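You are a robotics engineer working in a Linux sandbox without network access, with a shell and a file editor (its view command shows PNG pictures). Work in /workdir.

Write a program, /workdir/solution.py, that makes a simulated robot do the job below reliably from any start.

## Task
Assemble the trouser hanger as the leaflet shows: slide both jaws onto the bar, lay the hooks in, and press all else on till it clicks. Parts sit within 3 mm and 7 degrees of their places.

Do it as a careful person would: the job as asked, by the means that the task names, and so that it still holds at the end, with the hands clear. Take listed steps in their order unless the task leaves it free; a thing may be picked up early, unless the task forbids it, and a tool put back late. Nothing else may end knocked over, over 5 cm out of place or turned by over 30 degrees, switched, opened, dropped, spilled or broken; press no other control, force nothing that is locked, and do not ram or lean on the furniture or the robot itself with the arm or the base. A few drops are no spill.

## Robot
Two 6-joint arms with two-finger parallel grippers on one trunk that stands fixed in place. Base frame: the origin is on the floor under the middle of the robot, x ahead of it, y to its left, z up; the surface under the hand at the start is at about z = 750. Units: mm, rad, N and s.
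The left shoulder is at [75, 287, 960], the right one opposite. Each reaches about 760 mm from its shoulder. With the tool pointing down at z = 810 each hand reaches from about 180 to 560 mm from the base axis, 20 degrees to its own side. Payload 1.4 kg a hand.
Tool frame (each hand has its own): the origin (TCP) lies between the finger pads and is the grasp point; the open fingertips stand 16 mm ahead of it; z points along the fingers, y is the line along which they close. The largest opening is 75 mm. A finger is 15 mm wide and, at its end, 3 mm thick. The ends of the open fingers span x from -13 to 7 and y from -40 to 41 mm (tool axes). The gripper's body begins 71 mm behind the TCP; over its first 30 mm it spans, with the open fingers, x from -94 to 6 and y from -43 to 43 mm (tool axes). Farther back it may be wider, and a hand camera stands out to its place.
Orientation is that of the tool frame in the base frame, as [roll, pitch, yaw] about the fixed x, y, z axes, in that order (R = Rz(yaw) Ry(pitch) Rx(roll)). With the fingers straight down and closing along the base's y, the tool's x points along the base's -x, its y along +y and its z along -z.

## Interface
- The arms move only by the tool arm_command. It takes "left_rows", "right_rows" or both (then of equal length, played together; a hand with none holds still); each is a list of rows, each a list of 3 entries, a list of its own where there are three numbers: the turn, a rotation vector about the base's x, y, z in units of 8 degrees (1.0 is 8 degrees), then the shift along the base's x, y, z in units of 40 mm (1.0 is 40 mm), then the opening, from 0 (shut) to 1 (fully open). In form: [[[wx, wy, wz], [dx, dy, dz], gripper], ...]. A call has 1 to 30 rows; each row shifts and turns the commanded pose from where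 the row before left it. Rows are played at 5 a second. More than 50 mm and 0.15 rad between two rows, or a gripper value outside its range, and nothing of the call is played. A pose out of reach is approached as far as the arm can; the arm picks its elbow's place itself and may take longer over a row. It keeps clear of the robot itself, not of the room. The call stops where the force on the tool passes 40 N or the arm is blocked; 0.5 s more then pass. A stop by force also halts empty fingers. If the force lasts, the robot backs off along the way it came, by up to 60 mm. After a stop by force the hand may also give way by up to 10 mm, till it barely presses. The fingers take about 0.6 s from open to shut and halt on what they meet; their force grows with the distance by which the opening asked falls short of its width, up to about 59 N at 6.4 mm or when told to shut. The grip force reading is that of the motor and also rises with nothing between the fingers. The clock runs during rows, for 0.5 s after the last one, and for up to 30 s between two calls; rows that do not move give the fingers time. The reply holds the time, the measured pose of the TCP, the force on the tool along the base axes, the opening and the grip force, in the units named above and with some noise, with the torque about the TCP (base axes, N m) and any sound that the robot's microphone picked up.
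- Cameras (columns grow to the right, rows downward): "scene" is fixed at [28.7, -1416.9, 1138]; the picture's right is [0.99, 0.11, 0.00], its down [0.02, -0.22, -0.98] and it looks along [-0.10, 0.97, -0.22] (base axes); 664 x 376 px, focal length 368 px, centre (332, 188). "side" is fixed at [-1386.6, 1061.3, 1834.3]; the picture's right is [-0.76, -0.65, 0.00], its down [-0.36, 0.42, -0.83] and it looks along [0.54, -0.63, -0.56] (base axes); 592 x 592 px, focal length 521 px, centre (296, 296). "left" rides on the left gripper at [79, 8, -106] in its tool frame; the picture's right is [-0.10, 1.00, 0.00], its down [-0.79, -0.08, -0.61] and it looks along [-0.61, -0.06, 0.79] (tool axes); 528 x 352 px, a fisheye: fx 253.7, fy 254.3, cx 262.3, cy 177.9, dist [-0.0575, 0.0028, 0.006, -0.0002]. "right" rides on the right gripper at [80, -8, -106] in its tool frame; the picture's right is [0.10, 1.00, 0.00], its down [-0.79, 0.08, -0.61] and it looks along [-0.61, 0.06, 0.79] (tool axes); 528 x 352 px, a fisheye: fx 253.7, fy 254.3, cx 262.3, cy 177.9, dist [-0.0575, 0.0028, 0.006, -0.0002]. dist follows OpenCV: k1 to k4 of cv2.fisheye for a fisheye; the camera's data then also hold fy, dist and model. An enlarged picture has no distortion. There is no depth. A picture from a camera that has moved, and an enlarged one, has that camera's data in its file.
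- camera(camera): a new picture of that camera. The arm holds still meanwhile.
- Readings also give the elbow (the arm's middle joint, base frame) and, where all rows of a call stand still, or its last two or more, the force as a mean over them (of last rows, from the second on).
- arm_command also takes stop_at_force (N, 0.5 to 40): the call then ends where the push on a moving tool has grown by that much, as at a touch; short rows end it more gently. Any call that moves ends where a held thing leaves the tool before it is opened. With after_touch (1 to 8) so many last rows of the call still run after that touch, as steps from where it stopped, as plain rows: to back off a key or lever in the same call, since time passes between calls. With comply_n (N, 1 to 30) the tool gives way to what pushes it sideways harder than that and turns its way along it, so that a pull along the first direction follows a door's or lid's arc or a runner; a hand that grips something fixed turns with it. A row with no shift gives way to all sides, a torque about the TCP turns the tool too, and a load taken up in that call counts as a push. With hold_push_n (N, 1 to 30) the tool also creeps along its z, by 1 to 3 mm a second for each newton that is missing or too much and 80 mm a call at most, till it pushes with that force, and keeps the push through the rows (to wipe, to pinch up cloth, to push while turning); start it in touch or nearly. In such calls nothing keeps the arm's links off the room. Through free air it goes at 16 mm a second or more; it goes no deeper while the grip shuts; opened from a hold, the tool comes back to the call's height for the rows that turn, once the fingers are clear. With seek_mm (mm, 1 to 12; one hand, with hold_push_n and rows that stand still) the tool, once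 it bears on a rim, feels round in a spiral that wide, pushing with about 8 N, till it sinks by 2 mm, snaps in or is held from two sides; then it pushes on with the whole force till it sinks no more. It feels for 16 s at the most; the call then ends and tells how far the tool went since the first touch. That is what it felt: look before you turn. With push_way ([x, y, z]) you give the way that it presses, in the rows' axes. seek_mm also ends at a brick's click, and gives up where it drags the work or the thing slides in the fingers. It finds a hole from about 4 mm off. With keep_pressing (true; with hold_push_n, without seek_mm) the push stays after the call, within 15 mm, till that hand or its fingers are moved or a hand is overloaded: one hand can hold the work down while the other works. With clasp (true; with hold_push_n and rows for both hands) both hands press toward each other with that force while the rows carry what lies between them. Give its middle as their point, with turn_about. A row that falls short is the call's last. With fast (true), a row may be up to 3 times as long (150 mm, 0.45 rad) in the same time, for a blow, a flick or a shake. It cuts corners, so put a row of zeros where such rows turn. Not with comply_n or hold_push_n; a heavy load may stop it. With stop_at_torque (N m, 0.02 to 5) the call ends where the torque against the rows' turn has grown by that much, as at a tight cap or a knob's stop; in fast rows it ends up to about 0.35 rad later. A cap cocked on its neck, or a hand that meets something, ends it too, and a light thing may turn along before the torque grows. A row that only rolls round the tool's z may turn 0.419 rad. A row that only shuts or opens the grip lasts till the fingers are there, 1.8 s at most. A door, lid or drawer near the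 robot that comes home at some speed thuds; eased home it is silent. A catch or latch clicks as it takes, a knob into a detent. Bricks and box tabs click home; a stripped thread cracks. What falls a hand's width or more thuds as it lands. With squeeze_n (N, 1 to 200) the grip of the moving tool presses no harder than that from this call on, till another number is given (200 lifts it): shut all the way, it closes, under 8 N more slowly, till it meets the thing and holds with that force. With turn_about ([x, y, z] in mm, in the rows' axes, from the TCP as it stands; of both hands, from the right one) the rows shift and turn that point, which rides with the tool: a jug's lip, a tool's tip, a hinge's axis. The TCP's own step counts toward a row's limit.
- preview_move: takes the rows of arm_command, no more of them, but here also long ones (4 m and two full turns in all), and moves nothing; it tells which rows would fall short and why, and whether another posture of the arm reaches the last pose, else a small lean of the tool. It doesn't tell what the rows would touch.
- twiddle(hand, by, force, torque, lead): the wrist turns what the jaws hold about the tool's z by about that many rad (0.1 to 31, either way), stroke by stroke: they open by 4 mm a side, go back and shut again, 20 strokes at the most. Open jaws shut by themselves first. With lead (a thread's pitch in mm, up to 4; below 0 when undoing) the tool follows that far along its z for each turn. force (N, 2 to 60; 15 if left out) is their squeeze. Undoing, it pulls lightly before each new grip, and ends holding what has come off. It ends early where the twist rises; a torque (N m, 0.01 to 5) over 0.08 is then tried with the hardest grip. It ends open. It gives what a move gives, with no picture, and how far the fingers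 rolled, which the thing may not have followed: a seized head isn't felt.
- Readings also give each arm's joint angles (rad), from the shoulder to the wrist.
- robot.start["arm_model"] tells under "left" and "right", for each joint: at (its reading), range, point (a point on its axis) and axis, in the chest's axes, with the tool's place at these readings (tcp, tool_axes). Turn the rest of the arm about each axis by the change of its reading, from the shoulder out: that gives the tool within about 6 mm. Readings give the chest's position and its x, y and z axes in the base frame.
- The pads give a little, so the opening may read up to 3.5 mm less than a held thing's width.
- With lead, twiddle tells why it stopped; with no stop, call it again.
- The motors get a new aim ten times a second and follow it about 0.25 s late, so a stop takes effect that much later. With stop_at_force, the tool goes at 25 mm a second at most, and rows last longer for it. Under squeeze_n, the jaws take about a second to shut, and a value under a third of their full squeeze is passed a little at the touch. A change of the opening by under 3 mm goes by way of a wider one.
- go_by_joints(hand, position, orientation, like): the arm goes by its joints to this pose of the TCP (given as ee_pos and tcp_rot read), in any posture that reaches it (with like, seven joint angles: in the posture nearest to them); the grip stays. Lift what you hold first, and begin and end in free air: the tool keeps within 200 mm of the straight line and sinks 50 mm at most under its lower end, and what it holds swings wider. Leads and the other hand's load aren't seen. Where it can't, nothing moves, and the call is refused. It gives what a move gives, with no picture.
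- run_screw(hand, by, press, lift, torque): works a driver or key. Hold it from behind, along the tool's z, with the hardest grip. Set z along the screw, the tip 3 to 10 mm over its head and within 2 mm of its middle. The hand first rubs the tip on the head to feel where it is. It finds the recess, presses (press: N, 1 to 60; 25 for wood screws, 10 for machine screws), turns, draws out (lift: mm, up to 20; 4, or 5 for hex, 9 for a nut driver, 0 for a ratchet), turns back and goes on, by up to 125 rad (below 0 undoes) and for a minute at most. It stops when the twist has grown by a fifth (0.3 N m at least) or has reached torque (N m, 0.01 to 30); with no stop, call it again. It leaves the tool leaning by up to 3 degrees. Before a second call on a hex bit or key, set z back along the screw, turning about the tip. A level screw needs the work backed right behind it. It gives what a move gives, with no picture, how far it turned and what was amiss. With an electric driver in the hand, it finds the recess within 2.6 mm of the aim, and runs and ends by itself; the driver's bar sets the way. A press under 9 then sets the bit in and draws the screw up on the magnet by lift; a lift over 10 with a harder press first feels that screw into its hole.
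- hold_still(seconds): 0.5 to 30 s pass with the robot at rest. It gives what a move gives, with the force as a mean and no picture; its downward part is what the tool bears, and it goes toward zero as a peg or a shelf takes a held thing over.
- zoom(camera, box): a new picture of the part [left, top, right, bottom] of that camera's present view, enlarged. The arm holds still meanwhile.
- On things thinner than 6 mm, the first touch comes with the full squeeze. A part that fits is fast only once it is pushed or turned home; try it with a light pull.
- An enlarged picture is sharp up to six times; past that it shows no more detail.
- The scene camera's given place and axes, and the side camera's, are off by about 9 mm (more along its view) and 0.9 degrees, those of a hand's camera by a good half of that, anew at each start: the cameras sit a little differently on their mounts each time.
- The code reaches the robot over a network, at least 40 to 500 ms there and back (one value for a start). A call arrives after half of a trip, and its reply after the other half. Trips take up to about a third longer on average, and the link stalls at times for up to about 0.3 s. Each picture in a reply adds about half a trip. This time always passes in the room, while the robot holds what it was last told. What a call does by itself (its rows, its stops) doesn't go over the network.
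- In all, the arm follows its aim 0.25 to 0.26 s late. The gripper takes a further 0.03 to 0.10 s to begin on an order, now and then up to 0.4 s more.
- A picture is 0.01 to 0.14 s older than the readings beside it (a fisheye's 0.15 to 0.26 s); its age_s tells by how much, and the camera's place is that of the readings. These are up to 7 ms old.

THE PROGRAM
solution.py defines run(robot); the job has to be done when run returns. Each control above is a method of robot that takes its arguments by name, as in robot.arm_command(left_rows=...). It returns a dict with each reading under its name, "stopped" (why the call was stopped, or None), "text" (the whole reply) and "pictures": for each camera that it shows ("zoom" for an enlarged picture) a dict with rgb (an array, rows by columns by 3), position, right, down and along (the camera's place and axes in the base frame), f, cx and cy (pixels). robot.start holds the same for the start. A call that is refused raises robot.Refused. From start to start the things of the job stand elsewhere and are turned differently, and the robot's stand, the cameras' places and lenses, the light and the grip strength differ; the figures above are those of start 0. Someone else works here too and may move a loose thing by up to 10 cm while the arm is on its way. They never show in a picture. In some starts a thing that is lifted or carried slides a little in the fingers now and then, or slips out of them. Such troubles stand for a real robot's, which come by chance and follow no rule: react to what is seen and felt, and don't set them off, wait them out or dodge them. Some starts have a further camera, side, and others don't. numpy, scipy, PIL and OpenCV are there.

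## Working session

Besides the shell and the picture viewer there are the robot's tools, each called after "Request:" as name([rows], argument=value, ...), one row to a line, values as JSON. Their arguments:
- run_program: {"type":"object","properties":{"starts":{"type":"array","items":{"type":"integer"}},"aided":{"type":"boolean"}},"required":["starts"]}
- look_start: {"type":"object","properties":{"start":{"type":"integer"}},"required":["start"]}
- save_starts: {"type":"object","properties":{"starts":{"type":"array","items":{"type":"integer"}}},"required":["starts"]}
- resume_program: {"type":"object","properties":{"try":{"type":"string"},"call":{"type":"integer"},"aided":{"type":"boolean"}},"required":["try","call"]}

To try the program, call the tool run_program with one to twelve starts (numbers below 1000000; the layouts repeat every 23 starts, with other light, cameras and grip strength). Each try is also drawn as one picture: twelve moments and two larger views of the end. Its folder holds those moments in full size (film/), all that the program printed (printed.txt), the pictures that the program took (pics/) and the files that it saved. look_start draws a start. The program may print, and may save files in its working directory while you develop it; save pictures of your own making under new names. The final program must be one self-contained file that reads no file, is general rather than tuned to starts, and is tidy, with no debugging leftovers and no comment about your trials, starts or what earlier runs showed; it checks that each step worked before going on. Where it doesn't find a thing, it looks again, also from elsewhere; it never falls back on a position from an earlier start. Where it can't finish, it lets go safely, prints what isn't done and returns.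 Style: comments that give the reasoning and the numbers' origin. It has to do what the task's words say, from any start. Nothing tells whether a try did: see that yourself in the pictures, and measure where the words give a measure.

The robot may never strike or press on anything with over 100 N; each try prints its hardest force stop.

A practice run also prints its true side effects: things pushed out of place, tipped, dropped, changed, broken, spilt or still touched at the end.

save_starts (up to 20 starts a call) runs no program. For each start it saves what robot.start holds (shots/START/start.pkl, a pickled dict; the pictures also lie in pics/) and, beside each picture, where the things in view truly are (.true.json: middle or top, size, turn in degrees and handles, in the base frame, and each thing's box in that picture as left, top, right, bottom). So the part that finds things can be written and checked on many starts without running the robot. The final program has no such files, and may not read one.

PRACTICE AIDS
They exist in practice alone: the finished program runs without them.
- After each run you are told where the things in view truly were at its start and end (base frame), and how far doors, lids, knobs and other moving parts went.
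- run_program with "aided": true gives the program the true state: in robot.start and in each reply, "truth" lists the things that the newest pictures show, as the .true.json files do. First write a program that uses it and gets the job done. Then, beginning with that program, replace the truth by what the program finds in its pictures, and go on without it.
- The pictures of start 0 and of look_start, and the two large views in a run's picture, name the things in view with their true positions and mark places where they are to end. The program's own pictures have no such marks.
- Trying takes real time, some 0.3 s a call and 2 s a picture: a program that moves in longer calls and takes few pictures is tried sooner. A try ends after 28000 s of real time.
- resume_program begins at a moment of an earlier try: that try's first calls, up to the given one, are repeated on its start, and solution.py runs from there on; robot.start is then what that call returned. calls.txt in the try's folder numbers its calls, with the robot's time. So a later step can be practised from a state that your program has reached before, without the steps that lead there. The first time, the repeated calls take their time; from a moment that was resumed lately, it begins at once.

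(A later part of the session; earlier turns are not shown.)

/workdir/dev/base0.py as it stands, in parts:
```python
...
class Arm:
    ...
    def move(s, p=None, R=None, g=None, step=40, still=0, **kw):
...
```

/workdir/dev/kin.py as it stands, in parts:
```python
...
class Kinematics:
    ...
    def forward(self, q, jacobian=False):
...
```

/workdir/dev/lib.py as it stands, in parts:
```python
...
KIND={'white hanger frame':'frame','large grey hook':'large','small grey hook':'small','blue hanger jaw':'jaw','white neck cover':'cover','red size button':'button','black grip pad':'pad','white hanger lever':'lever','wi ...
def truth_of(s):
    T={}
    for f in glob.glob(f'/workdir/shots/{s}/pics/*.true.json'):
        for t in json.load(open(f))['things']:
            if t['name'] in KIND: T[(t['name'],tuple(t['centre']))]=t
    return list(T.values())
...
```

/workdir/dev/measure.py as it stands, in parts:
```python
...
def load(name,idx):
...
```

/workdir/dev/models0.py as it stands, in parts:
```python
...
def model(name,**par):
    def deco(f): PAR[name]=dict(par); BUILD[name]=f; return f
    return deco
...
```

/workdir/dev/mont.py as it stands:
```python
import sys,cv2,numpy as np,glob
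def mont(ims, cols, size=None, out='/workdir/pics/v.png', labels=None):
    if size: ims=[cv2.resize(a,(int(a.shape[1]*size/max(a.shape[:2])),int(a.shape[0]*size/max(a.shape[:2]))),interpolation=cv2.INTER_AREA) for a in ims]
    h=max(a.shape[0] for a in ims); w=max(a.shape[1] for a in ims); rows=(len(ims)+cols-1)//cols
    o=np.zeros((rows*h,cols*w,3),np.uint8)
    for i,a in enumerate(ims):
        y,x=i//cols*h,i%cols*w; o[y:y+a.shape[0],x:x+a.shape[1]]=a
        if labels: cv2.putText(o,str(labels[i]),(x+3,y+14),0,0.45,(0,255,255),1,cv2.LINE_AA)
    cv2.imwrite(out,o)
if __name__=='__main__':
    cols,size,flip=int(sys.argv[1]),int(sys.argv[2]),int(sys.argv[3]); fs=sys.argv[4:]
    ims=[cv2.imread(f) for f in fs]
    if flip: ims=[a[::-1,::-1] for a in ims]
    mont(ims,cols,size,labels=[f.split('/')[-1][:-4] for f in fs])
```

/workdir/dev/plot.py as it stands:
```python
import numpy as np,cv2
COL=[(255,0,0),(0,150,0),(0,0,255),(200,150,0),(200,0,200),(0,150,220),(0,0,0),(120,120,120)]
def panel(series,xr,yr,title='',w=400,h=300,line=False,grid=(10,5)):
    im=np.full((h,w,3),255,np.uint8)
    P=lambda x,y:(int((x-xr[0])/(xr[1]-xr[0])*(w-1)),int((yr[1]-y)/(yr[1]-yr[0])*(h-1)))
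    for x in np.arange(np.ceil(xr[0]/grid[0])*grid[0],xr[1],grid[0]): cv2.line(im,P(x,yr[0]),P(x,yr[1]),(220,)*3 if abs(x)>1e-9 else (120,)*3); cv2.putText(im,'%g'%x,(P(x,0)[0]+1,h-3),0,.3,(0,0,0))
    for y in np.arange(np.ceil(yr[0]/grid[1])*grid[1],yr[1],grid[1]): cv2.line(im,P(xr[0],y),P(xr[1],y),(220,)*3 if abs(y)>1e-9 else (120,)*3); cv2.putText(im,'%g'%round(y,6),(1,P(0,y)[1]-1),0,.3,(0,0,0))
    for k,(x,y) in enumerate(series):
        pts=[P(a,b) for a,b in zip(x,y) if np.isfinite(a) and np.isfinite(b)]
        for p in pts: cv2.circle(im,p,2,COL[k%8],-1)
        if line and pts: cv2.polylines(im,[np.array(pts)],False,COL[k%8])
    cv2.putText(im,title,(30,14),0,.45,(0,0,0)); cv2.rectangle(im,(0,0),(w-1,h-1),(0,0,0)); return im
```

View /workdir/pics/v.png

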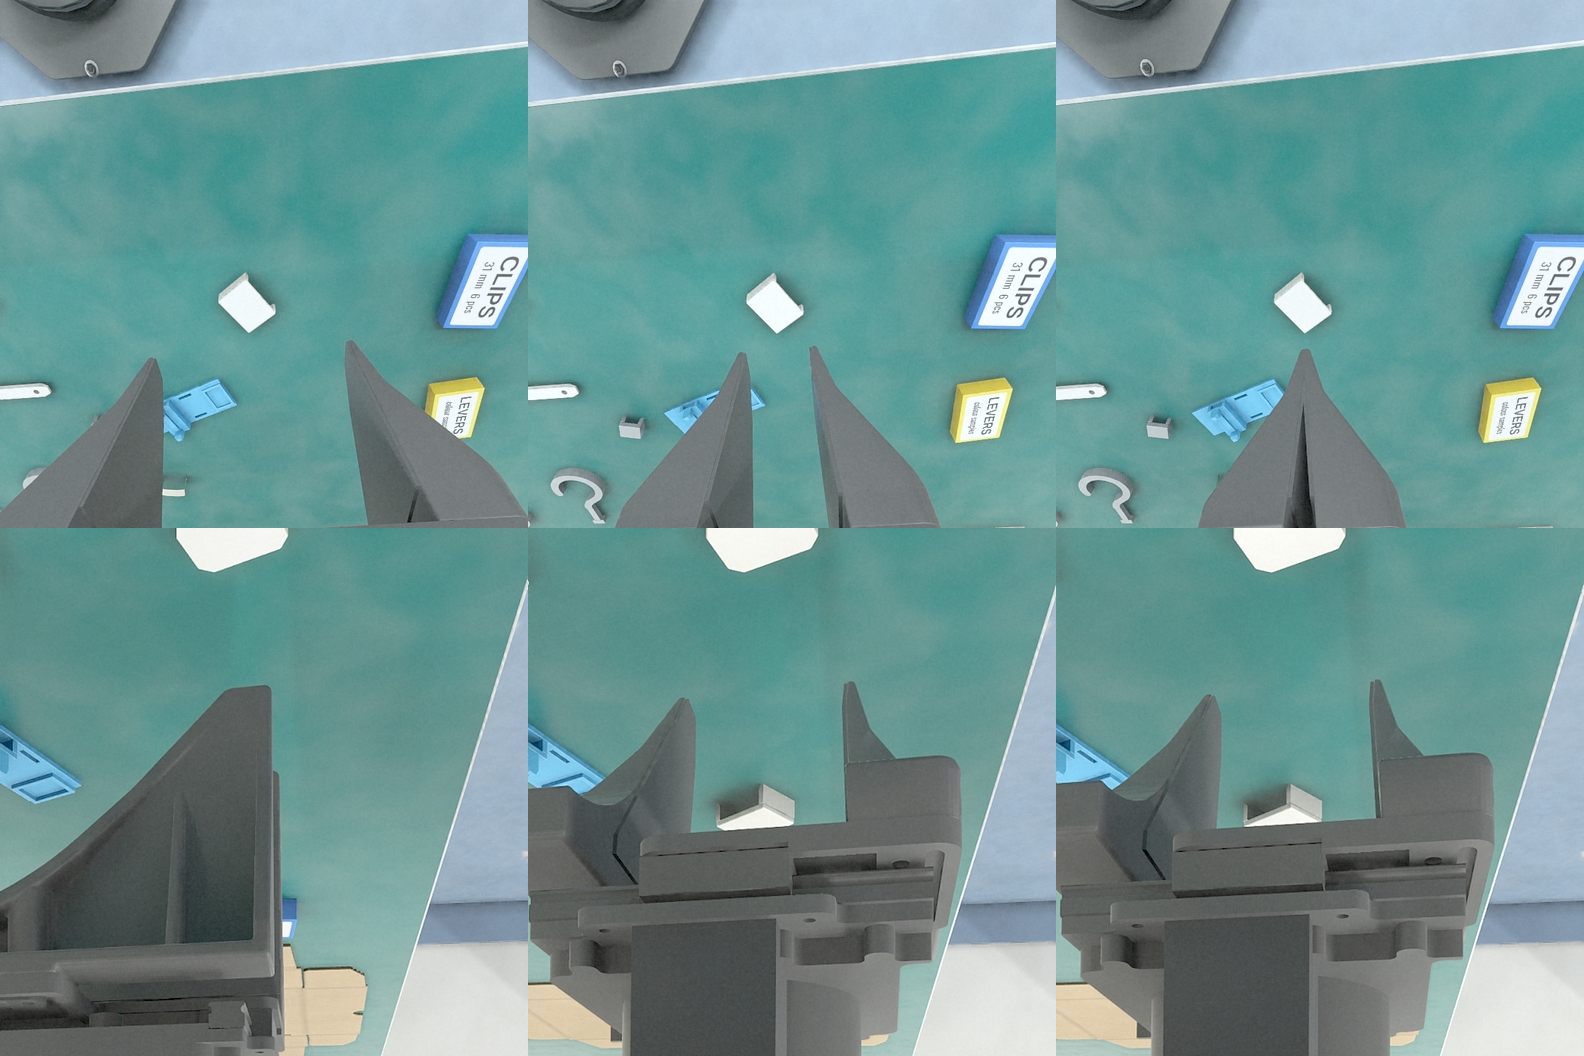

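```bash
mkdir -p /workdir/src && cd /workdir/src && cat > 00_head.py <<'E'
"""Assembles the trouser hanger with two soft arms and their hand cameras.

Units are mm, rad, N and s unless a name says otherwise.  A pose is a 4 x 4 matrix.
"""
import itertools
import math

import cv2
import numpy as np
from scipy.spatial import ConvexHull
from scipy.spatial.transform import Rotation

TABLE = 750.0  # height of the bench; the arms are calibrated against this plane
UP = np.array([0.0, 0.0, 1.0])
E
cat > 10_geometry.py <<'E'
# --------------------------------------------------------------------------------------
# Poses
# --------------------------------------------------------------------------------------

def unit(v):
    v = np.asarray(v, float)
    return v / np.linalg.norm(v, axis=-1, keepdims=True)


def wrap(angle, period=2 * np.pi):
    return (angle + period / 2) % period - period / 2


def rot(vector):
    return cv2.Rodrigues(np.asarray(vector, float))[0]


def rotvec(R):
    return Rotation.from_matrix(R).as_rotvec()


def pose(R=None, p=(0, 0, 0)):
    T = np.eye(4)
    if R is not None:
        T[:3, :3] = R
    T[:3, 3] = p
    return T


def shift(x=0.0, y=0.0, z=0.0):
    return pose(p=(x, y, z))


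def flat(x, y, yaw):
    """Pose of something that lies level on the bench."""
    return pose(rot(yaw * UP), (x, y, TABLE))


def inv(T):
    return pose(T[:3, :3].T, -T[:3, :3].T @ T[:3, 3])


def apply(T, points):
    return np.asarray(points, float) @ T[:3, :3].T + T[:3, 3]


def yaw_of(T):
    return math.atan2(T[1, 0] - T[0, 1], T[0, 0] + T[1, 1])


def motion(pivot, change):
    """The rigid motion that shifts `pivot` by change[:3] and turns about it by change[3:]."""
    R = rot(change[3:])
    return pose(R, pivot + np.asarray(change[:3]) - R @ pivot)


def turned(T, pivot, angle):
    """Pose T turned about the vertical through `pivot`."""
    return motion(pivot, [0, 0, 0, 0, 0, angle]) @ T


def skew(v):
    return np.array([[0, -v[2], v[1]], [v[2], 0, -v[0]], [-v[1], v[0], 0]])
E
cd /workdir; cat > /tmp/a.py <<'E'
exec(open('/workdir/dev/lib.py').read())
D=pickle.load(open('runs/010_start8/data.pkl','rb')); st=D['start']
L=[l for l in D['log'] if l['side']=='left']; k=Kinematics(st['arm_model']['left'],np.array([0,0,960.]))
print(L[5]['r']['text']); print(L[5]['r'].keys())
for l in L[4:30:2]:
    T,J=k.forward(l['q'],True); w=np.r_[np.array(l['r']['left_ft_force'])/1000,l['r']['left_ft_torque']]
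    print((l['qc']-l['q'])*1000, J.T@w, l['r']['left_ft_force'])
print(k.low,k.high,k.sign,k.zero)
for s in range(12):
    T=truth_of(s); d=sorted([(round(min(np.hypot(t['centre'][0]-60,t['centre'][1]-y) for y in(300,-300))),KIND[t['name']]) for t in T])[::-1]
    print(s,len(T),[x for x in d if x[0]>500],d[-1],[ (t['centre'][:2],t['yaw']) for t in T if 'frame' in t['name']])
E
python3 /tmp/a.py
```

```text
time_s: 11.7
left_ee_pos: [463.0, 227.0, 823.7]
left_tcp_rot: [3.135, -0.005, 3.134]
left_ft_force: [-0.5, 0.5, 1.5]
left_ft_torque: [0.02, 0.06, 0.02]
left_grip_width: 75.0
left_grasp_force: 0.0
left_joint angles: [0.166, 0.824, 0.0, 1.292, 1.033, 1.578, 0.159]
left_elbow: [271.0, 265.1, 1139.2]
right_ee_pos: [259.1, -464.9, 961.7]
right_tcp_rot: [3.138, -0.014, 3.128]
right_ft_force: [0.6, -1.2, -0.7]
right_ft_torque: [0.05, 0.0, 0.05]
right_grip_width: 75.0
right_grasp_force: 0.2
right_joint angles: [-0.595, 0.098, 0.0, 1.798, 1.26, 1.574, -0.581]
right_elbow: [97.8, -326.0, 1222.9]
left joints allow a turn about the tool's z of: [2.269, -1.92]
chest position: [-0.1, 0.2, 959.9]
chest axes: [[1.0, 0.0, 0.0], [0.0, 1.0, 0.0], [0.0, 0.0, 1.0]]
dict_keys(['stopped', 'text', 'time_s', 'left_ee_pos', 'left_tcp_rot', 'left_ft_force', 'left_ft_torque', 'left_grip_width', 'left_grasp_force', 'left_joint angles', 'left_elbow', 'right_ee_pos', 'right_tcp_rot', 'right_ft_force', 'right_ft_torque', 'right_grip_width', 'right_grasp_force', 'right_joint angles', 'right_elbow', "left joints allow a turn about the tool's z of", 'chest position', 'chest axes', 'truth'])
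[  2.75  22.66 -31.36   1.57  -6.54   8.34] [-0.15  1.03  2.79  2.24  0.18 -0.17] [-8.9, 2.2, 0.6]
[ 0.77  0.93 -1.38  5.3   5.18  5.77] [ 0.18  0.47  0.71  0.42 -0.12 -0.07] [-2.0, 0.1, -0.6]
[ 1.55  1.67 -2.31 11.33 10.19 11.55] [-0.11  0.27  0.24  0.06  0.01 -0.08] [-0.4, 0.5, -0.6]
[ 0.54  2.18 -3.83  8.05  9.89  9.36] [ 0.16  0.78  1.62  1.14 -0.12 -0.06] [-5.1, 0.6, -0.4]
[ 0.46  2.08 -2.9  12.34 11.   13.26] [-0.16  0.07  0.31  0.21  0.03 -0.1 ] [-1.2, 0.8, 0.0]
[ 3.27  2.19 -3.62  9.72 11.64 13.08] [ 0.07  0.14  0.41  0.3  -0.09 -0.06] [-1.5, 0.2, 0.0]
[ 1.16  0.64 -0.6  -4.73 -0.18  0.97] [ 0.01  0.73  1.78  1.37 -0.02 -0.01] [-5.7, 0.9, 0.1]
[  0.51   3.17  -4.73  -4.78 -10.98 -11.71] [ 0.07 -0.74 -1.54 -1.08  0.02  0.08] [4.8, -1.1, 0.4]
[  1.44   1.29  -1.67  -7.93 -13.7   -9.76] [-0.42 -0.32 -0.27 -0.03  0.24  0.01] [0.7, 0.8, 0.8]
[  0.55   1.24  -1.36 -15.72 -17.36 -12.45] [-0.5   0.17  0.53  0.51  0.23  0.02] [-1.4, 1.3, 0.4]
[  1.     0.7    0.05 -19.16 -13.39 -10.  ] [-0.11  0.8   1.69  1.28  0.1  -0.  ] [-5.0, 1.1, -0.1]
[ 1.42  1.48 -1.17 -8.73 -4.53 -0.58] [-0.32  0.29  0.71  0.57  0.14 -0.02] [-2.1, 1.1, 0.1]
[ 0.44  1.67 -1.11  2.73  5.49 10.44] [ 0.21  0.48  1.11  0.84 -0.06 -0.12] [-3.5, 0.4, 0.0]
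[-2.58 -1.54  0.03 -1.54  0.03 -2.06] [3.02 2.06 3.05 1.54 3.11 2.06] [-1. -1.  1. -1.  1. -1.] [0.   1.57 0.24 1.33 1.57 0.  ]
0 15 [(663, 'stop'), (591, 'spring'), (582, 'button'), (540, 'spring'), (515, 'frame')] (297, 'large') [([492.0, -20.0], 85.0)]
1 15 [(669, 'cover'), (626, 'spring'), (626, 'pad'), (606, 'stop'), (585, 'large'), (550, 'lever'), (507, 'frame')] (341, 'stop') [([507.0, -60.0], -90.0)]
2 15 [(563, 'large'), (533, 'lever'), (512, 'spring')] (233, 'pad') [([407.0, -60.0], -90.0)]
3 14 [(630, 'spring'), (584, 'pad'), (573, 'stop'), (561, 'spring'), (541, 'large'), (519, 'button')] (281, 'small') [([461.0, -73.0], -96.0)]
4 15 [(698, 'cover'), (640, 'button'), (601, 'large'), (564, 'small'), (515, 'stop'), (514, 'jaw'), (509, 'pad'), (501, 'pad')] (346, 'stop') [([446.0, -69.0], 86.0)]
5 15 [(694, 'large'), (609, 'cover'), (600, 'pad'), (579, 'small'), (560, 'stop'), (552, 'spring'), (505, 'frame')] (311, 'button') [([507.0, -66.0], -88.0)]
6 15 [(562, 'pad'), (559, 'spring'), (556, 'button'), (534, 'large'), (527, 'lever')] (320, 'jaw') [([468.0, -112.0], 93.0)]
7 14 [(608, 'small'), (577, 'large'), (563, 'jaw'), (538, 'stop'), (538, 'pad'), (510, 'lever')] (293, 'button') [([449.0, -50.0], -93.0)]
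8 15 [(614, 'small'), (611, 'large'), (574, 'spring'), (559, 'pad'), (546, 'spring'), (518, 'button'), (510, 'stop')] (281, 'jaw') [([457.0, -60.0], -90.0)]
9 15 [(595, 'small'), (546, 'stop'), (541, 'pad'), (506, 'large'), (502, 'button')] (226, 'cover') [([358.0, -45.0], -103.0)]
10 15 [(614, 'cover'), (598, 'spring'), (562, 'small'), (555, 'large')] (273, 'stop') [([454.0, 22.0], -169.0)]
11 15 [(635, 'large'), (619, 'spring'), (561, 'jaw'), (560, 'lever'), (505, 'frame')] (270, 'spring') [([489.0, 33.0], -82.0)]
```

```bash
cd /workdir/src && cat > 20_shapes.py <<'E'
# --------------------------------------------------------------------------------------
# Shapes: every part is a union of convex pieces, each given by its corners
# --------------------------------------------------------------------------------------

def rect(x0, x1, y0, y1, z):
    return [(x0, y0, z), (x1, y0, z), (x1, y1, z), (x0, y1, z)]


def box(x0, x1, y0, y1, z0, z1):
    return rect(x0, x1, y0, y1, z0) + rect(x0, x1, y0, y1, z1)


def prism(outline, z0, z1):
    return [(x, y, z) for z in (z0, z1) for x, y in outline]


def circle(x, y, radius, z, corners=16):
    return [(x + radius * math.cos(a), y + radius * math.sin(a), z)
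            for a in np.arange(corners) * 2 * np.pi / corners]


def arc(y, radius, first_degree, last_degree, count):
    return [(radius * math.cos(a), y + radius * math.sin(a))
            for a in np.radians(np.linspace(first_degree, last_degree, count))]


def pair(points, axis=0):
    """A piece and its mirror image."""
    return [np.array(points, float), np.array(points, float) * np.where(np.arange(3) == axis, -1, 1)]


def band(line, width, height):
    """The pieces of a bent band with round ends."""
    line = np.array(line, float)
    side = unit(np.gradient(line, axis=0))[:, ::-1] * [1, -1] * width / 2
    return ([prism([*(line + side)[k:k + 2], *(line - side)[k:k + 2]], 0, height) for k in range(len(line) - 1)]
            + [circle(*end, width / 2, 0) + circle(*end, width / 2, height) for end in line[[0, -1]]])


class Shape:
    """A solid with points strewn along its edges.  `holes` are rims drawn on upper faces."""

    def __init__(self, colour, pieces, holes=(), fillet=0.0, spacing=1.0):
        self.colour, self.fillet = colour, fillet
        self.pieces = [np.array(p, float) for p in pieces]
        self.corners = np.vstack(self.pieces)
        self.low, self.high = self.corners.min(axis=0), self.corners.max(axis=0)
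        self.middle = (self.low + self.high) / 2
        self.radius = np.linalg.norm(self.corners - self.middle, axis=1).max()
        planes, edges = [], []
        for piece in self.pieces:
            hull = ConvexHull(piece)
            planes.append(np.unique(hull.equations.round(5), axis=0))
            for i, neighbours in enumerate(hull.neighbors):
                for j in neighbours[neighbours > i]:
                    n1, n2 = hull.equations[i, :3], hull.equations[j, :3]
                    if n1 @ n2 < 0.9995:
                        edges.append((*piece[np.intersect1d(hull.simplices[i], hull.simplices[j])], n1, n2, False))
        for hole in map(np.array, holes):
            edges += [(a, b, UP, unit(hole.mean(axis=0) - (a + b) / 2), True)
                      for a, b in zip(hole, np.roll(hole, 1, axis=0))]
        self.planes = np.vstack(planes).astype(np.float32)
        self.first_plane = np.cumsum([0] + [len(p) for p in planes[:-1]])
        samples = []
        for a, b, n1, n2, is_hole in edges:
            count = max(1, round(np.linalg.norm(b - a) / spacing))
            samples += [(*(a + (b - a) * (k + 0.5) / count), *(b - a), *n1, *n2, is_hole) for k in range(count)]
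        points, along, n1, n2, is_hole = np.split(np.array(samples), [3, 6, 9, 12], axis=1)
        # Where a face runs on into a neighbouring piece there is no edge to be seen.
        cosine = np.sum(n1 * n2, axis=1, keepdims=True)
        real = np.ones(len(points), bool)
        for face, other in ((n1, n2), (n2, n1)):
            real &= self.distance(points + 0.2 * unit(other - cosine * face) - 0.1 * face) > 0
        real |= is_hole[:, 0] > 0
        self.points, self.along, self.n1, self.n2, self.cosine = (
            a[real] for a in (points, unit(along), n1, n2, cosine))

    def distance(self, points):
        """A lower bound of each point's distance from the solid; negative inside."""
        height = points.astype(np.float32) @ self.planes[:, :3].T + self.planes[:, 3]
        return np.maximum.reduceat(height, self.first_plane, axis=1).min(axis=1)

    def hides(self, points, eye, grow):
        """Whether the solid, grown by `grow`, cuts the line from each point to the eye."""
        height = points.astype(np.float32) @ self.planes[:, :3].T + (self.planes[:, 3] - np.float32(grow))
        rate = (eye - points).astype(np.float32) @ self.planes[:, :3].T
        rate[np.abs(rate) < 1e-9] = 1e-9
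        cut = -height / rate
        enter = np.maximum.reduceat(np.where(rate < 0, cut, 0), self.first_plane, axis=1)
        leave = np.minimum.reduceat(np.where(rate > 0, cut, 1), self.first_plane, axis=1)
        return (np.maximum(enter, 0) < leave).any(axis=1)

    def edges(self, eye):
        """Edge points that face the eye, with their outward direction across the line of sight."""
        sight = unit(eye - self.points)
        f1, f2 = np.sum(sight * self.n1, axis=1), np.sum(sight * self.n2, axis=1)
        across = np.cross(sight, self.along)
        length = np.linalg.norm(across, axis=1, keepdims=True) + 1e-9
        corner = (self.n1 + self.n2) / (1 + self.cosine)
        across *= np.where(np.sum(across * corner, axis=1, keepdims=True) < 0, -1, 1) / length
        outline = np.minimum(f1, f2) < 0
        rounded = self.points + self.fillet * (np.where(outline[:, None], across, unit(corner)) - corner)
        keep = (np.maximum(f1, f2) > 0) & (outline | (self.cosine[:, 0] < 0.85)) & (length[:, 0] > 0.3)
        return [a[keep] for a in (self.points, rounded, across, self.along, outline)]


# All sizes below were measured by fitting the pieces to enlarged pictures of the parts.  Each part has the
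# axes that the frame has in the finished hanger (x along the bar, y towards the large hook), and z = 0 where
# it stands on the bench.

def frame_shape():
    top, floor = 11.83, 2.35
    hub = pair(prism([(7.35, -20), (14.09, -20), (51.9, -8.03), (51.9, 8.03), (14.09, 13), (7.35, 13)], 0, top))
    slot = [box(-7.35, 7.35, -20, 8.33, 0, floor), box(-7.35, 7.35, 8.33, 14.08, 0, top)]
    neck = (pair(box(7.34, 14.09, 13, 22.35, 0, top)) + pair(box(3.86, 14.09, 22.35, 44.07, 0, top))
            + pair(box(14.09, 17, 41.15, 44.07, 0, top)) + [box(-7.34, 7.34, 14.08, 44.07, 0, floor)])
    bar = (pair(box(51.9, 90, -8.03, 8.03, 2.3, 9.7))
           + pair(box(90, 160, -6.04, 6.04, 3.55, 8.53) + [(166, y, z) for y in (-3.3, 3.3) for z in (4.8, 7.2)]))
    post = [circle(0, 0, 2.5, floor) + circle(0, 0, 2.5, 16.5) + circle(0, 0, 1.74, 19.05)]
    return Shape("white", hub + slot + neck + bar + post, pair(circle(155, 0, 2.5, 8.53)), fillet=0.28)


def large_hook_shape():
    line = [(0, 50.55), (0.08, 53.7), (1.78, 58.2), (5.53, 62.7), (11.5, 66.9), (17.15, 71.2)]
    return Shape("grey", band(line + arc(88, 24, -33, 195, 20), 8.15, 10.45)
                 + [box(-3.47, 3.47, 22.1, 50.55, 3.8, 10.45), box(-6.96, 6.96, 14.5, 22.1, 3.8, 10.45)])


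def small_hook_shape():
    line = [(0.11, -26), (-2.03, -30), (-7.19, -34)] + arc(-46, 14, 142, 380, 16)
    shank = [box(-6.95, 6.95, -20.65, 7.9, 2.55, 10.93), box(-6.95, 6.95, -27.94, -20.65, 0, 10.93)]
    return Shape("grey", band(line, 8.14, 10.93) + shank, [circle(0, 0, 3.1, 10.93)])


def jaw_shape():
    tunnel = pair(box(-18, 18, 6.6, 10, 2.5, 9.1), axis=1) + [box(-18, 18, -10, 10, 9.1, 11.6)]
    hinge = pair(box(13.2, 18, -4, 4, 11.6, 19.8) + rect(14.75, 18, -2.2, 2.2, 22.6))
    pocket = pair(box(11.55, 13.95, -59.55, -44.45, 2.5, 5)) + [
        box(-13.95, 13.95, y0, y1, 2.5, 5) for y0, y1 in ((-44.45, -42), (-62, -59.55))]
    plate_and_ridge = [box(-18, 18, -62, 30, 0, 2.5), box(-11.95, 11.95, -2.5, 2.5, 11.6, 14.6)]
    return Shape("blue", plate_and_ridge + tunnel + hinge + pocket, pair(rect(12.33, 15.08, -30.66, -17.34, 2.5)))


def lever_shape():
    halves = ([(9.94, 30.1), (17, 22.1), (17, 4.64)], [(12.6, 4.64), (12.6, -4.64)], [(17, -4.64), (17, -12.05)],
              [(12.6, -12.05), (12.6, -33.85)], [(12.6, -33.85), (17, -41.8), (17, -57.75), (12.8, -61.9)])
    return Shape("white", [np.vstack(pair(prism(half, 3.9, 7.6))) for half in halves])


def spring_shape():
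    outer = [(14.3, 0), (14.3, 17.4), (13.6, 19.5), (6.8, 20.8), (0, 20.85)]
    inner = [(13.1, 0), (13.1, 16.9), (12.7, 18.4), (6.7, 19.6), (0, 19.65)]
    return Shape("steel", [piece for k in range(4) for piece in pair(
        [(x, y, z) for x, z in outer[k:k + 2] + inner[k:k + 2] for y in (-6, 6)])])


def cover_shape():
    legs = pair(box(14.45, 17.5, -13.47, 13.47, 2.2, 10.75) + rect(15.8, 17.5, -13.47, 13.47, 0))
    return Shape("white", [box(-17.5, 17.5, -13.47, 13.47, 10.75, 13)] + legs, fillet=0.22)


def stop_shape():
    legs = pair(box(-8, 8, 6.4, 9.8, 2, 9) + rect(-8, 8, 8, 9.8, 0), axis=1)
    return Shape("grey", [box(-8, 8, -9.8, 9.8, 9, 14.3)] + legs, fillet=0.3)


def pad_shape():
    return Shape("black", [box(-11, 11, -7, 7, 1.2, 7.7) + rect(-10, 10, -6, 6, 0)], fillet=0.1)


def button_shape():
    return Shape("red", [circle(0, 0, 11, 0, 48) + circle(0, 0, 11, 9.75, 48)], fillet=0.4)


# The hand, in the tool's axes.  Finger sections, measured in the other hand's pictures:
# z, x of the slanting front edge, thickness at the straight back edge (x = 6) and at the front edge.
FINGER = [(16, -5.8, 2.5, 2.5), (-4, -23, 5.7, 6.5), (-24, -41, 11, 18.5), (-44, -65.5, 19.2, 26.7), (-71, -94, 26, 30)]
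TIP = np.array([0.0, 0.0, 16.0])  # the point between the ends of the fingers


def finger_pieces(width, sections):
    rings = [[(6, width / 2, z), (front, width / 2, z), (6, width / 2 + back_t, z), (front, width / 2 + front_t, z)]
             for z, front, back_t, front_t in sections]
    return [piece for a, b in zip(rings, rings[1:]) for piece in pair(a + b, axis=1)]


@functools.lru_cache(maxsize=None)
def hand_shape(width):
    return Shape("black", finger_pieces(width, FINGER) + [box(-98, 8, -66, 66, -110, -71)], spacing=20)
E
sed -i 's/^import itertools/import functools\nimport itertools/' 00_head.py
cat > 30_vision.py <<'E'
# --------------------------------------------------------------------------------------
# Vision: a part is located by laying its edges on the edges in a picture
# --------------------------------------------------------------------------------------

class View:
    """A picture, taken with the camera at pose T."""

    def __init__(self, picture, T):
        self.T = T
        self.rgb = np.asarray(picture["rgb"])
        self.size = np.array(self.rgb.shape[1::-1])
        self.focal = np.array([picture["f"], picture.get("fy", picture["f"])], float)
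        self.centre = np.array([picture["cx"], picture["cy"]], float)
        self.dist = np.array(picture["dist"], float) if picture.get("model") == "fisheye" else None

    @functools.cached_property
    def image(self):
        return cv2.GaussianBlur(self.rgb.astype(np.float32), (0, 0), 0.8)

    @property
    def eye(self):
        return self.T[:3, 3]

    def project(self, points):
        v = (np.asarray(points, float) - self.eye) @ self.T[:3, :3]
        if self.dist is None:
            return v[..., :2] / np.maximum(v[..., 2:], 1e-3) * self.focal + self.centre
        off = np.hypot(v[..., :1], v[..., 1:2]) + 1e-9
        angle = np.minimum(np.arctan2(off, v[..., 2:]), 1.7)
        return v[..., :2] / off * angle * np.polyval([*self.dist[::-1], 1], angle ** 2) * self.focal + self.centre

    def on_plane(self, pixels, height):
        """Where the pixels' rays meet a level plane; rays that miss it end far away."""
        v = (np.asarray(pixels, float) - self.centre) / self.focal
        if self.dist is not None:
            v = cv2.fisheye.undistortPoints(v.reshape(-1, 1, 2), np.eye(3), self.dist).reshape(-1, 2)
        rays = np.c_[v, np.ones(len(v))] @ self.T[:3, :3].T
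        return self.eye + rays * (height - self.eye[2]) / np.minimum(rays[:, 2:], -0.02)

    def inside(self, pixels):
        ok = ((pixels > 3) & (pixels < self.size - 3)).all(axis=-1)
        if self.dist is not None:  # the fisheye's picture is black beyond about 1 rad
            ok &= np.linalg.norm((pixels - self.centre) / self.focal, axis=-1) < 1.0
        return ok

    def sample(self, pixels):
        return cv2.remap(self.image, (pixels - 0.5).astype(np.float32), None, cv2.INTER_LINEAR,
                         borderMode=cv2.BORDER_REPLICATE)

    def silhouette(self, bodies, grow):
        mask = np.zeros(self.size[::-1], np.uint8)
        for body in bodies:
            for piece in body.shape.pieces:
                # Midpoints let the hull follow the lines that the fisheye bends.
                points = (piece[:, None] + piece).reshape(-1, 3) / 2 if len(piece) <= 8 else piece
                pixels = np.clip(self.project(apply(body.T, points)), -5000, 5000).astype(np.int32)
                cv2.fillConvexPoly(mask, cv2.convexHull(pixels), 1)
        return cv2.dilate(mask, np.ones((2 * grow + 1,) * 2, np.uint8)) > 0


class Body:
    """A shape at a pose.  With a carrier it keeps its pose relative to that and moves along."""

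    def __init__(self, shape, T):
        self.shape, self.carrier, self.local = shape, None, T

    @property
    def T(self):
        return self.local if self.carrier is None else self.carrier.T @ self.local

    @T.setter
    def T(self, T):
        self.local = T if self.carrier is None else inv(self.carrier.T) @ T

    @property
    def centre(self):
        return apply(self.T, self.shape.middle)

    def ride_on(self, carrier):
        T = self.T
        self.carrier = carrier
        self.T = T


def ramp(value, zero, one):
    return np.clip((value - zero) / (one - zero), 0, 1)


def likeness(rgb, colour):
    """0 to 1.  The green mat has about half as much red as green; white, grey and black have as much."""
    r, g, b = (rgb[..., i] + 6.0 for i in range(3))
    if colour == "mat":
        return ramp(r / g, 0.84, 0.68) * ramp(b / g, 1.28, 1.12)
    if colour == "blue":
        return ramp(b / g, 1.12, 1.28)
    if colour == "red":
        return ramp(r / g, 1.2, 1.6)
    neutral = ramp(r / g, 0.68, 0.84) * ramp(r / g, 1.7, 1.4)
    return 0.6 + 0.4 * neutral if colour == "steel" else neutral  # steel also mirrors what is around it


Edges = collections.namedtuple("Edges", "points across along outline")


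def visible_edges(view, body, others, most):
    """At most about `most` edge points of the body that neither it nor the others hide."""
    T = body.T
    points, rounded, across, along, outline = body.shape.edges(apply(inv(T), view.eye))
    keep = np.flatnonzero(view.inside(view.project(apply(T, points))))
    keep = keep[::max(1, round(len(keep) / most))]
    world = apply(T, points[keep])
    sight = unit(view.eye - world)
    seen = np.ones(len(keep), bool)
    for other in [o for o in others if o is not body] + [body]:
        offset = other.centre - view.eye
        near = seen & (offset @ offset - (sight @ offset) ** 2 < (other.shape.radius + 1) ** 2)
        if near.any():
            back = inv(other.T)
            seen[near] = ~other.shape.hides(apply(back, world[near]), apply(back, view.eye),
                                            -0.05 if other is body else 0.4)
    keep = keep[seen]
    return Edges(apply(T, rounded[keep]), across[keep] @ T[:3, :3].T, along[keep] @ T[:3, :3].T, outline[keep])


def tone(rgb):
    """The square root evens out the grain between dark and bright faces."""
    return np.sqrt(rgb + 10) * 20


def match_edges(view, edges, colour, reach):
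    """For each edge point: how far outward the picture's edge lies, how clear it is, and its noise."""
    pixels = view.project(edges.points)
    step = view.project(edges.points + 0.1 * edges.across) - pixels
    per_mm = np.linalg.norm(step, axis=1) * 10
    side = unit(view.project(edges.points + 0.1 * edges.along) - pixels) * np.clip(0.3 * np.median(per_mm), 0.7, 2.5)
    span = np.clip(reach * np.median(per_mm), 1.5, 40)
    offsets = np.arange(-int(span) - 3, int(span) + 4)
    line = pixels[:, None] + offsets[:, None] * unit(step)[:, None]
    profile = sum(view.sample(line + k * side[:, None]) for k in (-1, 0, 1)) / 3
    tones = tone(profile)
    slope = np.linalg.norm(tones[:, 2:] - tones[:, :-2], axis=2) / 2
    before, here, after = slope[:, :-2], slope[:, 1:-1], slope[:, 2:]
    peak = (here >= before) & (here > after) & (here > 2.5)
    place = offsets[2:-2] + 0.5 * (before - after) / np.minimum(before - 2 * here + after, -1e-6)
    like = likeness(profile, colour)
    inner, outer = like[:, :-4], like[:, 4:]
    right_colours = inner * np.where(edges.outline[:, None], 1 - 0.4 * outer, outer)
    clarity = peak * (0.15 + 0.85 * right_colours) * here / (here + 8)
    best = np.arange(len(pixels)), np.argmax(clarity * np.exp(-(offsets[2:-2] / span) ** 2), axis=1)
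    noise = np.hypot(0.08, 0.35 / per_mm) * np.where(edges.outline, 1, 1.6)  # the model's and the pixels' share
    return np.where(clarity[best] > 0, place[best], 0) / per_mm, clarity[best], noise


Fit = collections.namedtuple("Fit", "share count covariance")


def fit(view, body, others, slack, pivot=None, reaches=(2, 1.2, 0.7, 0.4, 0.4)):
    """Moves the body onto its edges in the picture, in ever narrower searches.

    `slack` is how far its pose may be off: mm along and degrees about its own axes, at `pivot`.
    Returns the share and the count of edge points that found their edge, and the pose's covariance.
    """
    pivot = body.shape.middle if pivot is None else np.asarray(pivot, float)
    prior = 1 / np.r_[slack[:3], np.radians(slack[3:])] ** 2
    total = np.zeros(6)
    for reach in reaches:
        edges = visible_edges(view, body, others, 250 if reach > 1 else 500)
        if len(edges.points) < 12:
            return Fit(0.0, 0, np.diag(1 / prior))
        offset, clarity, noise = match_edges(view, edges, body.shape.colour, reach)
        across = edges.across @ body.T[:3, :3]
        J = np.c_[across, np.cross(apply(inv(body.T), edges.points) - pivot, across)]
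        change = np.zeros(6)
        for softness in (0.8, 0.5, 0.3, 0.2):
            width = np.maximum(softness * reach, 1.5 * noise)
            weight = clarity / (1 + ((offset - J @ change) / width) ** 2) ** 2 / (noise ** 2 + (0.1 * reach) ** 2)
            weight /= 6  # neighbouring points share their errors
            H = (J.T * weight) @ J + np.diag(prior)
            change = np.linalg.solve(H, J.T @ (weight * offset) - prior * total)
        total += change
        body.T = body.T @ motion(pivot, change)
    found = (clarity > 0.15) & (np.abs(offset - J @ change) < 3 * noise)
    # Edges between two faces of one colour are often too faint to see, so they count for less.
    return Fit(np.average(found, weights=np.where(edges.outline, 1, 0.4)), found.sum(), np.linalg.inv(H))


def search(view, body, others, reach, degrees=(0,), pivot=None, per_mm=1.6):
    """Tries all level shifts up to `reach` at the given turns.  Returns (score, pose) for each turn."""
    centre = body.centre if pivot is None else apply(body.T, pivot)
    scale = view.focal[0] / np.linalg.norm(centre - view.eye)
    shrink = min(1.0, per_mm / scale)
    small = cv2.resize(view.image, None, fx=shrink, fy=shrink, interpolation=cv2.INTER_AREA)
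    like = likeness(small, body.shape.colour).astype(np.float32)
    gx, gy, lx, ly = (cv2.Sobel(a, cv2.CV_32F, *d) / 8 for a in (tone(small), like) for d in ((1, 0), (0, 1)))
    xx, xy, yy = (np.sum(a * b, axis=2) for a, b in ((gx, gx), (gx, gy), (gy, gy)))
    kernel = np.ones((3, 3), np.uint8)
    near_colour = 0.3 + 0.7 * cv2.dilate(like, kernel)
    half = int(reach * scale * shrink) + 1
    maps = []  # for each of 16 outward directions: how well each pixel would do as such an edge
    for c, s in ((math.cos(a), math.sin(a)) for a in np.arange(16) * np.pi / 8):
        square = np.maximum(xx * (c * c) + xy * (2 * c * s) + yy * (s * s), 0)
        slope = np.sqrt(square)
        score = (square / (xx + yy + 1e-6)) ** 2 * slope / (slope + 6) * near_colour
        score *= 0.7 + np.clip(-2 * (lx * c + ly * s), -0.6, 0.3)
        maps.append(np.pad(cv2.GaussianBlur(cv2.dilate(score, kernel), (0, 0), 0.8), half + 1, constant_values=0.1))
    pixels_per_shift = (view.project(centre + np.eye(3)[:2]) - view.project(centre)).T * shrink
    others = [o for o in others if o is not body]
    results = []
    for turn in np.radians(degrees):
        trial = Body(body.shape, turned(body.T, centre, turn))
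        edges = visible_edges(view, trial, others, 160)
        if len(edges.points) < 12:
            results.append((0.0, trial.T))
            continue
        pixels = view.project(edges.points)
        normal = (view.project(edges.points + 0.1 * edges.along) - pixels)[:, ::-1] * [1, -1]
        normal *= np.sign(np.sum(normal * (view.project(edges.points + 0.1 * edges.across) - pixels), axis=1))[:, None]
        directions = np.round(np.arctan2(normal[:, 1], normal[:, 0]) * 8 / np.pi).astype(int) % 16
        weights = np.where(edges.outline, 1.0, 0.4).astype(np.float32)
        votes = np.zeros((2 * half + 1,) * 2, np.float32)
        for (x, y), k, weight in zip((pixels * shrink).astype(int) + 1, directions, weights):
            votes += weight * maps[k][y:y + 2 * half + 1, x:x + 2 * half + 1]
        y, x = np.unravel_index(np.argmax(votes), votes.shape)
        step = np.linalg.solve(pixels_per_shift, [x - half, y - half])
        results.append((votes[y, x] / weights.sum(), shift(*step) @ trial.T))
    return results


def best_of(results):
    return max(results, key=lambda result: result[0])


def blobs(view, known):
    """Patches of a wide picture that are neither mat nor a known body: (colour, bench points) for each."""
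    rows, columns = np.indices(view.size[::-1])
    pixels = np.stack([columns, rows], axis=-1) + 0.5
    free = view.inside(pixels) & ~view.silhouette(known, 3)
    for colour in ("white", "blue", "red"):  # "white" also takes grey, black and steel
        count, labels, stats, _ = cv2.connectedComponentsWithStats(
            (free & (likeness(view.image, colour) > 0.5)).astype(np.uint8))
        for label in range(1, count):
            if 20 < stats[label, cv2.CC_STAT_AREA] < 25000:
                mask = (labels == label).astype(np.uint8)
                rim = max(cv2.findContours(mask, cv2.RETR_EXTERNAL, cv2.CHAIN_APPROX_NONE)[0], key=len)[:, 0]
                yield colour, view.on_plane(rim + 0.5, TABLE + 8)
E
sed -i 's/^import functools/import collections\nimport functools/' 00_head.py
cat > 40_arm.py <<'E'
# --------------------------------------------------------------------------------------
# The arms
# --------------------------------------------------------------------------------------

class Setback(Exception):
    """A step did not work; it may be tried again after a fresh look."""


class Kinematics:
    """One arm as its readings describe it.  The third of its seven readings belongs to no joint."""

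    JOINTS = [0, 1, 3, 4, 5, 6]

    def __init__(self, model, chest):
        self.q0 = np.array(model["at"])[self.JOINTS]
        self.low, self.high = np.array(model["range"])[self.JOINTS].T
        self.points = np.array(model["point"])[self.JOINTS] + chest
        self.axes = unit(np.array(model["axis"])[self.JOINTS])
        self.tool0 = pose(Rotation.from_matrix(np.array(model["tool_axes"]).T).as_matrix(), model["tcp"] + chest)
        P, A = self.points, self.axes
        wrist = P[5] + A[5] * ((P[4] - P[5]) @ A[5])
        self.wrist = apply(inv(self.tool0), wrist)
        self.shoulder = np.array([*P[0, :2], P[1, 2]])
        self.out, self.upper, self.fore, self.drop = (
            np.linalg.norm(a - b) for a, b in ((P[1], self.shoulder), (P[2], P[1]), (P[3], P[2]), (wrist, P[3])))
        # `inverse` reckons with angles of its own; this ties their zeros and senses to the readings.
        self.sense, self.zero = np.ones(6), np.zeros(6)
        here = self.inverse(self.tool0)
        self.sense = np.sign([(self.inverse(self.forward(self.q0 + 0.01 * e)) - here) @ e for e in np.eye(6)])
        self.zero = self.q0 - self.sense * here

    def chain(self, q):
        """The tool's pose, and a point and the direction of each joint's axis."""
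        T, points, axes = np.eye(4), [], []
        for point, axis, angle in zip(self.points, self.axes, q - self.q0):
            points.append(T[:3, :3] @ point + T[:3, 3])
            axes.append(T[:3, :3] @ axis)
            R = rot(axis * angle)
            T = T @ pose(R, point - R @ point)
        return T @ self.tool0, np.array(points), np.array(axes)

    def forward(self, q):
        return self.chain(q)[0]

    def jacobian(self, q, point):
        """Shift and turn, for each joint, of a point that is given in the tool's axes."""
        T, points, axes = self.chain(q)
        return np.vstack([np.cross(axes, apply(T, point) - points).T, axes.T])

    def inverse(self, T):
        """Joints: swing, shoulder, elbow, and the wrist's pitch, side bend and roll.  None out of reach."""
        x, y, z = T[:3, :3].T
        wrist = T[:3, :3] @ self.wrist + T[:3, 3] - self.shoulder
        swing = math.atan2(wrist[1], wrist[0])
        c, s = math.cos(swing), math.sin(swing)
        pitch = math.atan2(z[0] * c + z[1] * s, -z[2])
        side = math.asin(max(-1.0, min(1.0, z[1] * c - z[0] * s)))
        ahead = np.array([c * math.cos(pitch), s * math.cos(pitch), math.sin(pitch)])
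        out = math.hypot(wrist[0], wrist[1]) - self.out - self.drop * math.sin(pitch)
        up = wrist[2] + self.drop * math.cos(pitch)
        cosine = (out ** 2 + up ** 2 - self.upper ** 2 - self.fore ** 2) / (2 * self.upper * self.fore)
        if abs(cosine) > 1:
            return None
        bend = math.acos(cosine)
        lift = math.atan2(up, out) + math.atan2(self.fore * math.sin(bend), self.upper + self.fore * cosine)
        roll = math.atan2(y @ ahead, -x @ ahead)
        return wrap(self.zero + self.sense * [swing, lift, bend, pitch - lift + bend, side, roll])


def camera_pose(picture):
    axes = np.array([picture["right"], picture["down"], picture["along"]]).T
    return pose(Rotation.from_matrix(axes).as_matrix(), picture["position"])


def hand_pose(tip, heading, lean=0.0):
    """The tool with its fingertips at `tip`, facing away from its camera along `heading`, and leaning so
    that the tips are ahead of the wrist."""
    R = rot(heading * UP) @ rot([0, -lean, 0]) @ np.diag([-1.0, 1.0, -1.0])
    return pose(R, tip - R @ TIP)


class Arm:
    """One arm.  Poses are true ones: the readings, corrected by the calibration in `errors`."""

    # How far a joint's aim has to lead it before it turns, forwards and backwards: its friction, measured
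    # as the lag in slow moves.  At the fingertips that is 2 mm (wrist) to 12 mm (shoulder).
    FRICTION = np.array([[9, 22, 13, 17, 13, 16], [9, 29, 19, 17, 13, 16]]) / 1000
    STIFFNESS = np.array([80, 80, 80, 10, 10, 10]) * 1000.0  # N mm for each rad that the aim leads
    # What the calibration finds, and how large each error is expected to be.
    OFFSETS, SAG, STAND, MOUNT = slice(0, 6), slice(6, 12), slice(12, 18), slice(18, 24)
    SPREAD = np.array([0.04] * 6 + [0.03] * 6 + [6, 6, 4, 0.012, 0.012, 0.012] + [0.5] * 3 + [0.01] * 3)
    HAND_MASS_AT = (-30, 0, -100)

    def __init__(self, robot, side):
        self.robot, self.side = robot, side
        self.sign = 1 if side == "left" else -1
        self.kin = Kinematics(robot.start["arm_model"][side], np.round(robot.start["chest position"]))
        self.aim = self.kin.tool0.copy()  # the commanded pose, from which the next row goes on
        self.errors = np.zeros(len(self.SPREAD))
        self.friction = self.FRICTION.copy()
        self.sounds = []
        self.read(robot.start)
        self.opening = self.width
        self.lens = robot.start["pictures"][side]
        self.stated_mount = inv(self.kin.forward(self.q)) @ camera_pose(self.lens)
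        self.mount = self.stated_mount

    # ---- where the hand is

    def read(self, reply):
        R = Rotation.from_euler("xyz", reply[self.side + "_tcp_rot"]).as_matrix()
        q = self.kin.inverse(pose(R, reply[self.side + "_ee_pos"]))  # finer than the joints' own readings
        self.q = np.array(reply[self.side + "_joint angles"])[Kinematics.JOINTS] if q is None else q
        self.width = reply[self.side + "_grip_width"]
        self.force = np.array(reply[self.side + "_ft_force"])

    def leverage(self, q):
        """The lever of the hand's weight on each joint, in units of 400 mm; the joints sag by it."""
        return -self.kin.jacobian(q, self.HAND_MASS_AT)[2] / 400

    def true_joints(self, q):
        return q + self.errors[self.OFFSETS] + self.errors[self.SAG] * self.leverage(q)

    @property
    def stand(self):
        return motion(self.kin.shoulder, self.errors[self.STAND])

    def tool(self, q):
        return self.stand @ self.kin.forward(self.true_joints(q))

    @property
    def T(self):
        return self.tool(self.q)

    @property
    def tip(self):
        return apply(self.T, TIP)

    def camera(self, q):
        return self.tool(q) @ motion(TIP, self.errors[self.MOUNT]) @ self.mount

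    def body(self):
        return Body(hand_shape(round(self.width)), self.T)

    def solve(self, T, margin=0.06):
        """The readings at which the tool truly has pose T, or None.  The margin leaves room for the lead."""
        true = self.kin.inverse(inv(self.stand) @ T)
        if true is None:
            return None
        q = true - self.errors[self.OFFSETS]
        q = true - self.errors[self.OFFSETS] - self.errors[self.SAG] * self.leverage(q)
        bend = min(abs(true[2] - self.kin.zero[2]), (q[2] - self.kin.zero[2]) * self.kin.sense[2])
        if (q < self.kin.low + margin).any() or (q > self.kin.high - margin).any() or bend < 2 * margin:
            return None
        return q

    # ---- pictures

    def picture(self):
        return View(self.robot.camera(camera=self.side)["pictures"][self.side], self.camera(self.q))

    def zoom(self, centre, radius):
        """An enlarged picture of a ball.  A box of 88 px is the sixfold enlargement that is still sharp."""
        wide = View(self.lens, self.camera(self.q))
        half = np.clip(1.1 * radius / np.linalg.norm(centre - wide.eye) * wide.focal[0], 44, wide.size.min() / 2)
        middle = np.clip(wide.project(centre), half, wide.size - half)
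        corners = [int(round(c)) for c in (*(middle - half), *(middle + half))]
        picture = self.robot.zoom(camera=self.side, box=corners)["pictures"]["zoom"]
        return View(picture, wide.T)

    # ---- moves

    def play(self, aims, opening=None, **options):
        """Sends one row for each set of joint angles, or more where a row would be too long."""
        self.opening = self.opening if opening is None else float(np.clip(opening, 0, 75))
        rows = []
        for T in map(self.kin.forward, aims):
            turn, step = rotvec(T[:3, :3] @ self.aim[:3, :3].T), T[:3, 3] - self.aim[:3, 3]
            count = int(max(np.linalg.norm(turn) / 0.149, np.linalg.norm(step) / 49.5)) + 1
            rows += [[(np.degrees(turn) / 8 / count).tolist(), (step / 40 / count).tolist(), self.opening / 75]] * count
            self.aim = T
        for first in range(0, len(rows), 30):
            reply = self.robot.arm_command(**{self.side + "_rows": rows[first:first + 30]}, **options)
            self.read(reply)
            if reply["stopped"]:
                raise Setback(f"the {self.side} arm was stopped: {reply['stopped']}")

    def lead(self, direction):
        return np.where(direction > 0, self.friction[0], self.friction[1]) * direction

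    def follow(self, path, opening=None):
        """Runs the joints along a path, each aim leading by the joint's friction, and ends without lead,
        because only an unstrained arm truly is where its readings put it."""
        aims, direction, last = [], np.zeros(6), self.q
        for q in path:
            direction = np.clip(direction + (q - last) / 0.004, -1, 1)
            aims.append(q + self.lead(direction))
            last = q
        self.play(aims + [aims[-1]] * 2 + [last], opening)

    def glide(self, T, opening=None, step=12.0):
        """A short straight move."""
        q = self.solve(T, 0.03)
        if q is None:
            raise Setback("a place is out of reach")
        count = int(np.linalg.norm(apply(T, TIP) - self.tip) / step) + 1
        self.follow([self.q + (q - self.q) * math.sin(s * np.pi / 2) for s in np.arange(1, count + 1) / count], opening)

    def swing(self, q, opening=None):
        count = int(max(np.abs(q - self.q) / [0.06, 0.07, 0.1, 0.1, 0.1, 0.11])) + 2
        self.follow([self.q + (q - self.q) * s for s in np.arange(1, count + 1) / count], opening)
E
cat > /workdir/dev/build.py <<'E'
import sys,glob
src='\n\n'.join(open(f).read() for f in sorted(glob.glob('/workdir/src/*.py')))
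for extra in sys.argv[1:]: src+='\n\n'+open(f'/workdir/dev/{extra}.py').read()
open('/workdir/solution.py','w').write(src); compile(src,'solution.py','exec'); print(len(src.splitlines()),'lines')
E
cat > /workdir/dev/L.py <<'E'
import sys,os,json,glob,pickle,time; sys.path.insert(0,'/workdir/dev')
from mont import mont
from plot import panel
for _f in sorted(glob.glob('/workdir/src/*.py')): exec(compile(open(_f).read(),_f,'exec'))
np.set_printoptions(precision=2, suppress=True, linewidth=200)
KIND={'white hanger frame':'frame','large grey hook':'large hook','small grey hook':'small hook','blue hanger jaw':'jaw','white neck cover':'cover','red size button':'button','black grip pad':'pad','white hanger lever':'lever','wide steel spring':'spring','grey end stop':'stop'}
def draw(view,bodies,others=(),up=1,flip=True,crop=False):
    im=cv2.resize(view.rgb[:,:,::-1],None,fx=up,fy=up,interpolation=cv2.INTER_CUBIC); allp=[]
    for b in bodies:
        e=visible_edges(view,b,list(others)+list(bodies),3000)
        if not len(e.points): continue
        off,st,no=match_edges(view,e,b.shape.colour,0.4); ok=(st>0.15)&(np.abs(off)<3*no)
        P=view.project(e.points)*up; allp.append(P)
        for p,o in zip(P,ok): cv2.circle(im,(int((p[0]-.5)*16),int((p[1]-.5)*16)),14,(0,255,0) if o else (0,0,255),-1,cv2.LINE_AA,4)
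    if crop and allp:
        P=np.vstack(allp); lo=np.maximum(P.min(0)-15,0).astype(int); hi=(P.max(0)+15).astype(int); im=im[lo[1]:hi[1],lo[0]:hi[0]]
    return np.ascontiguousarray(im[::-1,::-1]) if flip else im
def true_pose(t,shape):
    return flat(*t['centre'][:2],np.radians(t['yaw']))@shift(-shape.middle[0],-shape.middle[1])
def truth_of(s):
    T={}
    for f in glob.glob(f'/workdir/shots/{s}/pics/*.true.json'):
        for t in json.load(open(f))['things']:
            if t['name'] in KIND: T[(t['name'],tuple(t['centre']))]=t
    return list(T.values())
def loadpic(f):
    c=json.load(open(f[:-4]+'.json')); c['rgb']=cv2.imread(f)[:,:,::-1].copy(); return c
E
cd /workdir; cat > /tmp/a.py <<'E'
exec(open('/workdir/dev/L.py').read())
class R: pass
ims=[]
for s in (0,2,4,9,10,11):
    r=R(); r.start=pickle.load(open(f'shots/{s}/start.pkl','rb')); a=Arm(r,'left'); v=View(a.lens,a.camera(a.q)); t=time.time()
    B=list(blobs(v,[a.body()])); im=v.rgb[:,:,::-1].copy(); im[v.silhouette([a.body()],3)]+=np.uint8([0,0,60])
    for c,P in B: cv2.polylines(im,[v.project(P).astype(np.int32)],True,(0,255,255))
    ims.append(im); print(len(B),time.time()-t)
mont(ims,3)
t=time.time(); S=[f() for f in(frame_shape,large_hook_shape,small_hook_shape,jaw_shape,lever_shape,spring_shape,cover_shape,stop_shape,pad_shape,button_shape)]; print(time.time()-t,[len(s.points) for s in S])
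E
python3 /tmp/a.py
```

```text
21 0.03135347366333008
25 0.019124269485473633
17 0.018285751342773438
25 0.020534276962280273
29 0.02191615104675293
26 0.020593881607055664
0.14480900764465332 [2016, 790, 588, 1138, 592, 360, 452, 300, 240, 96]
```

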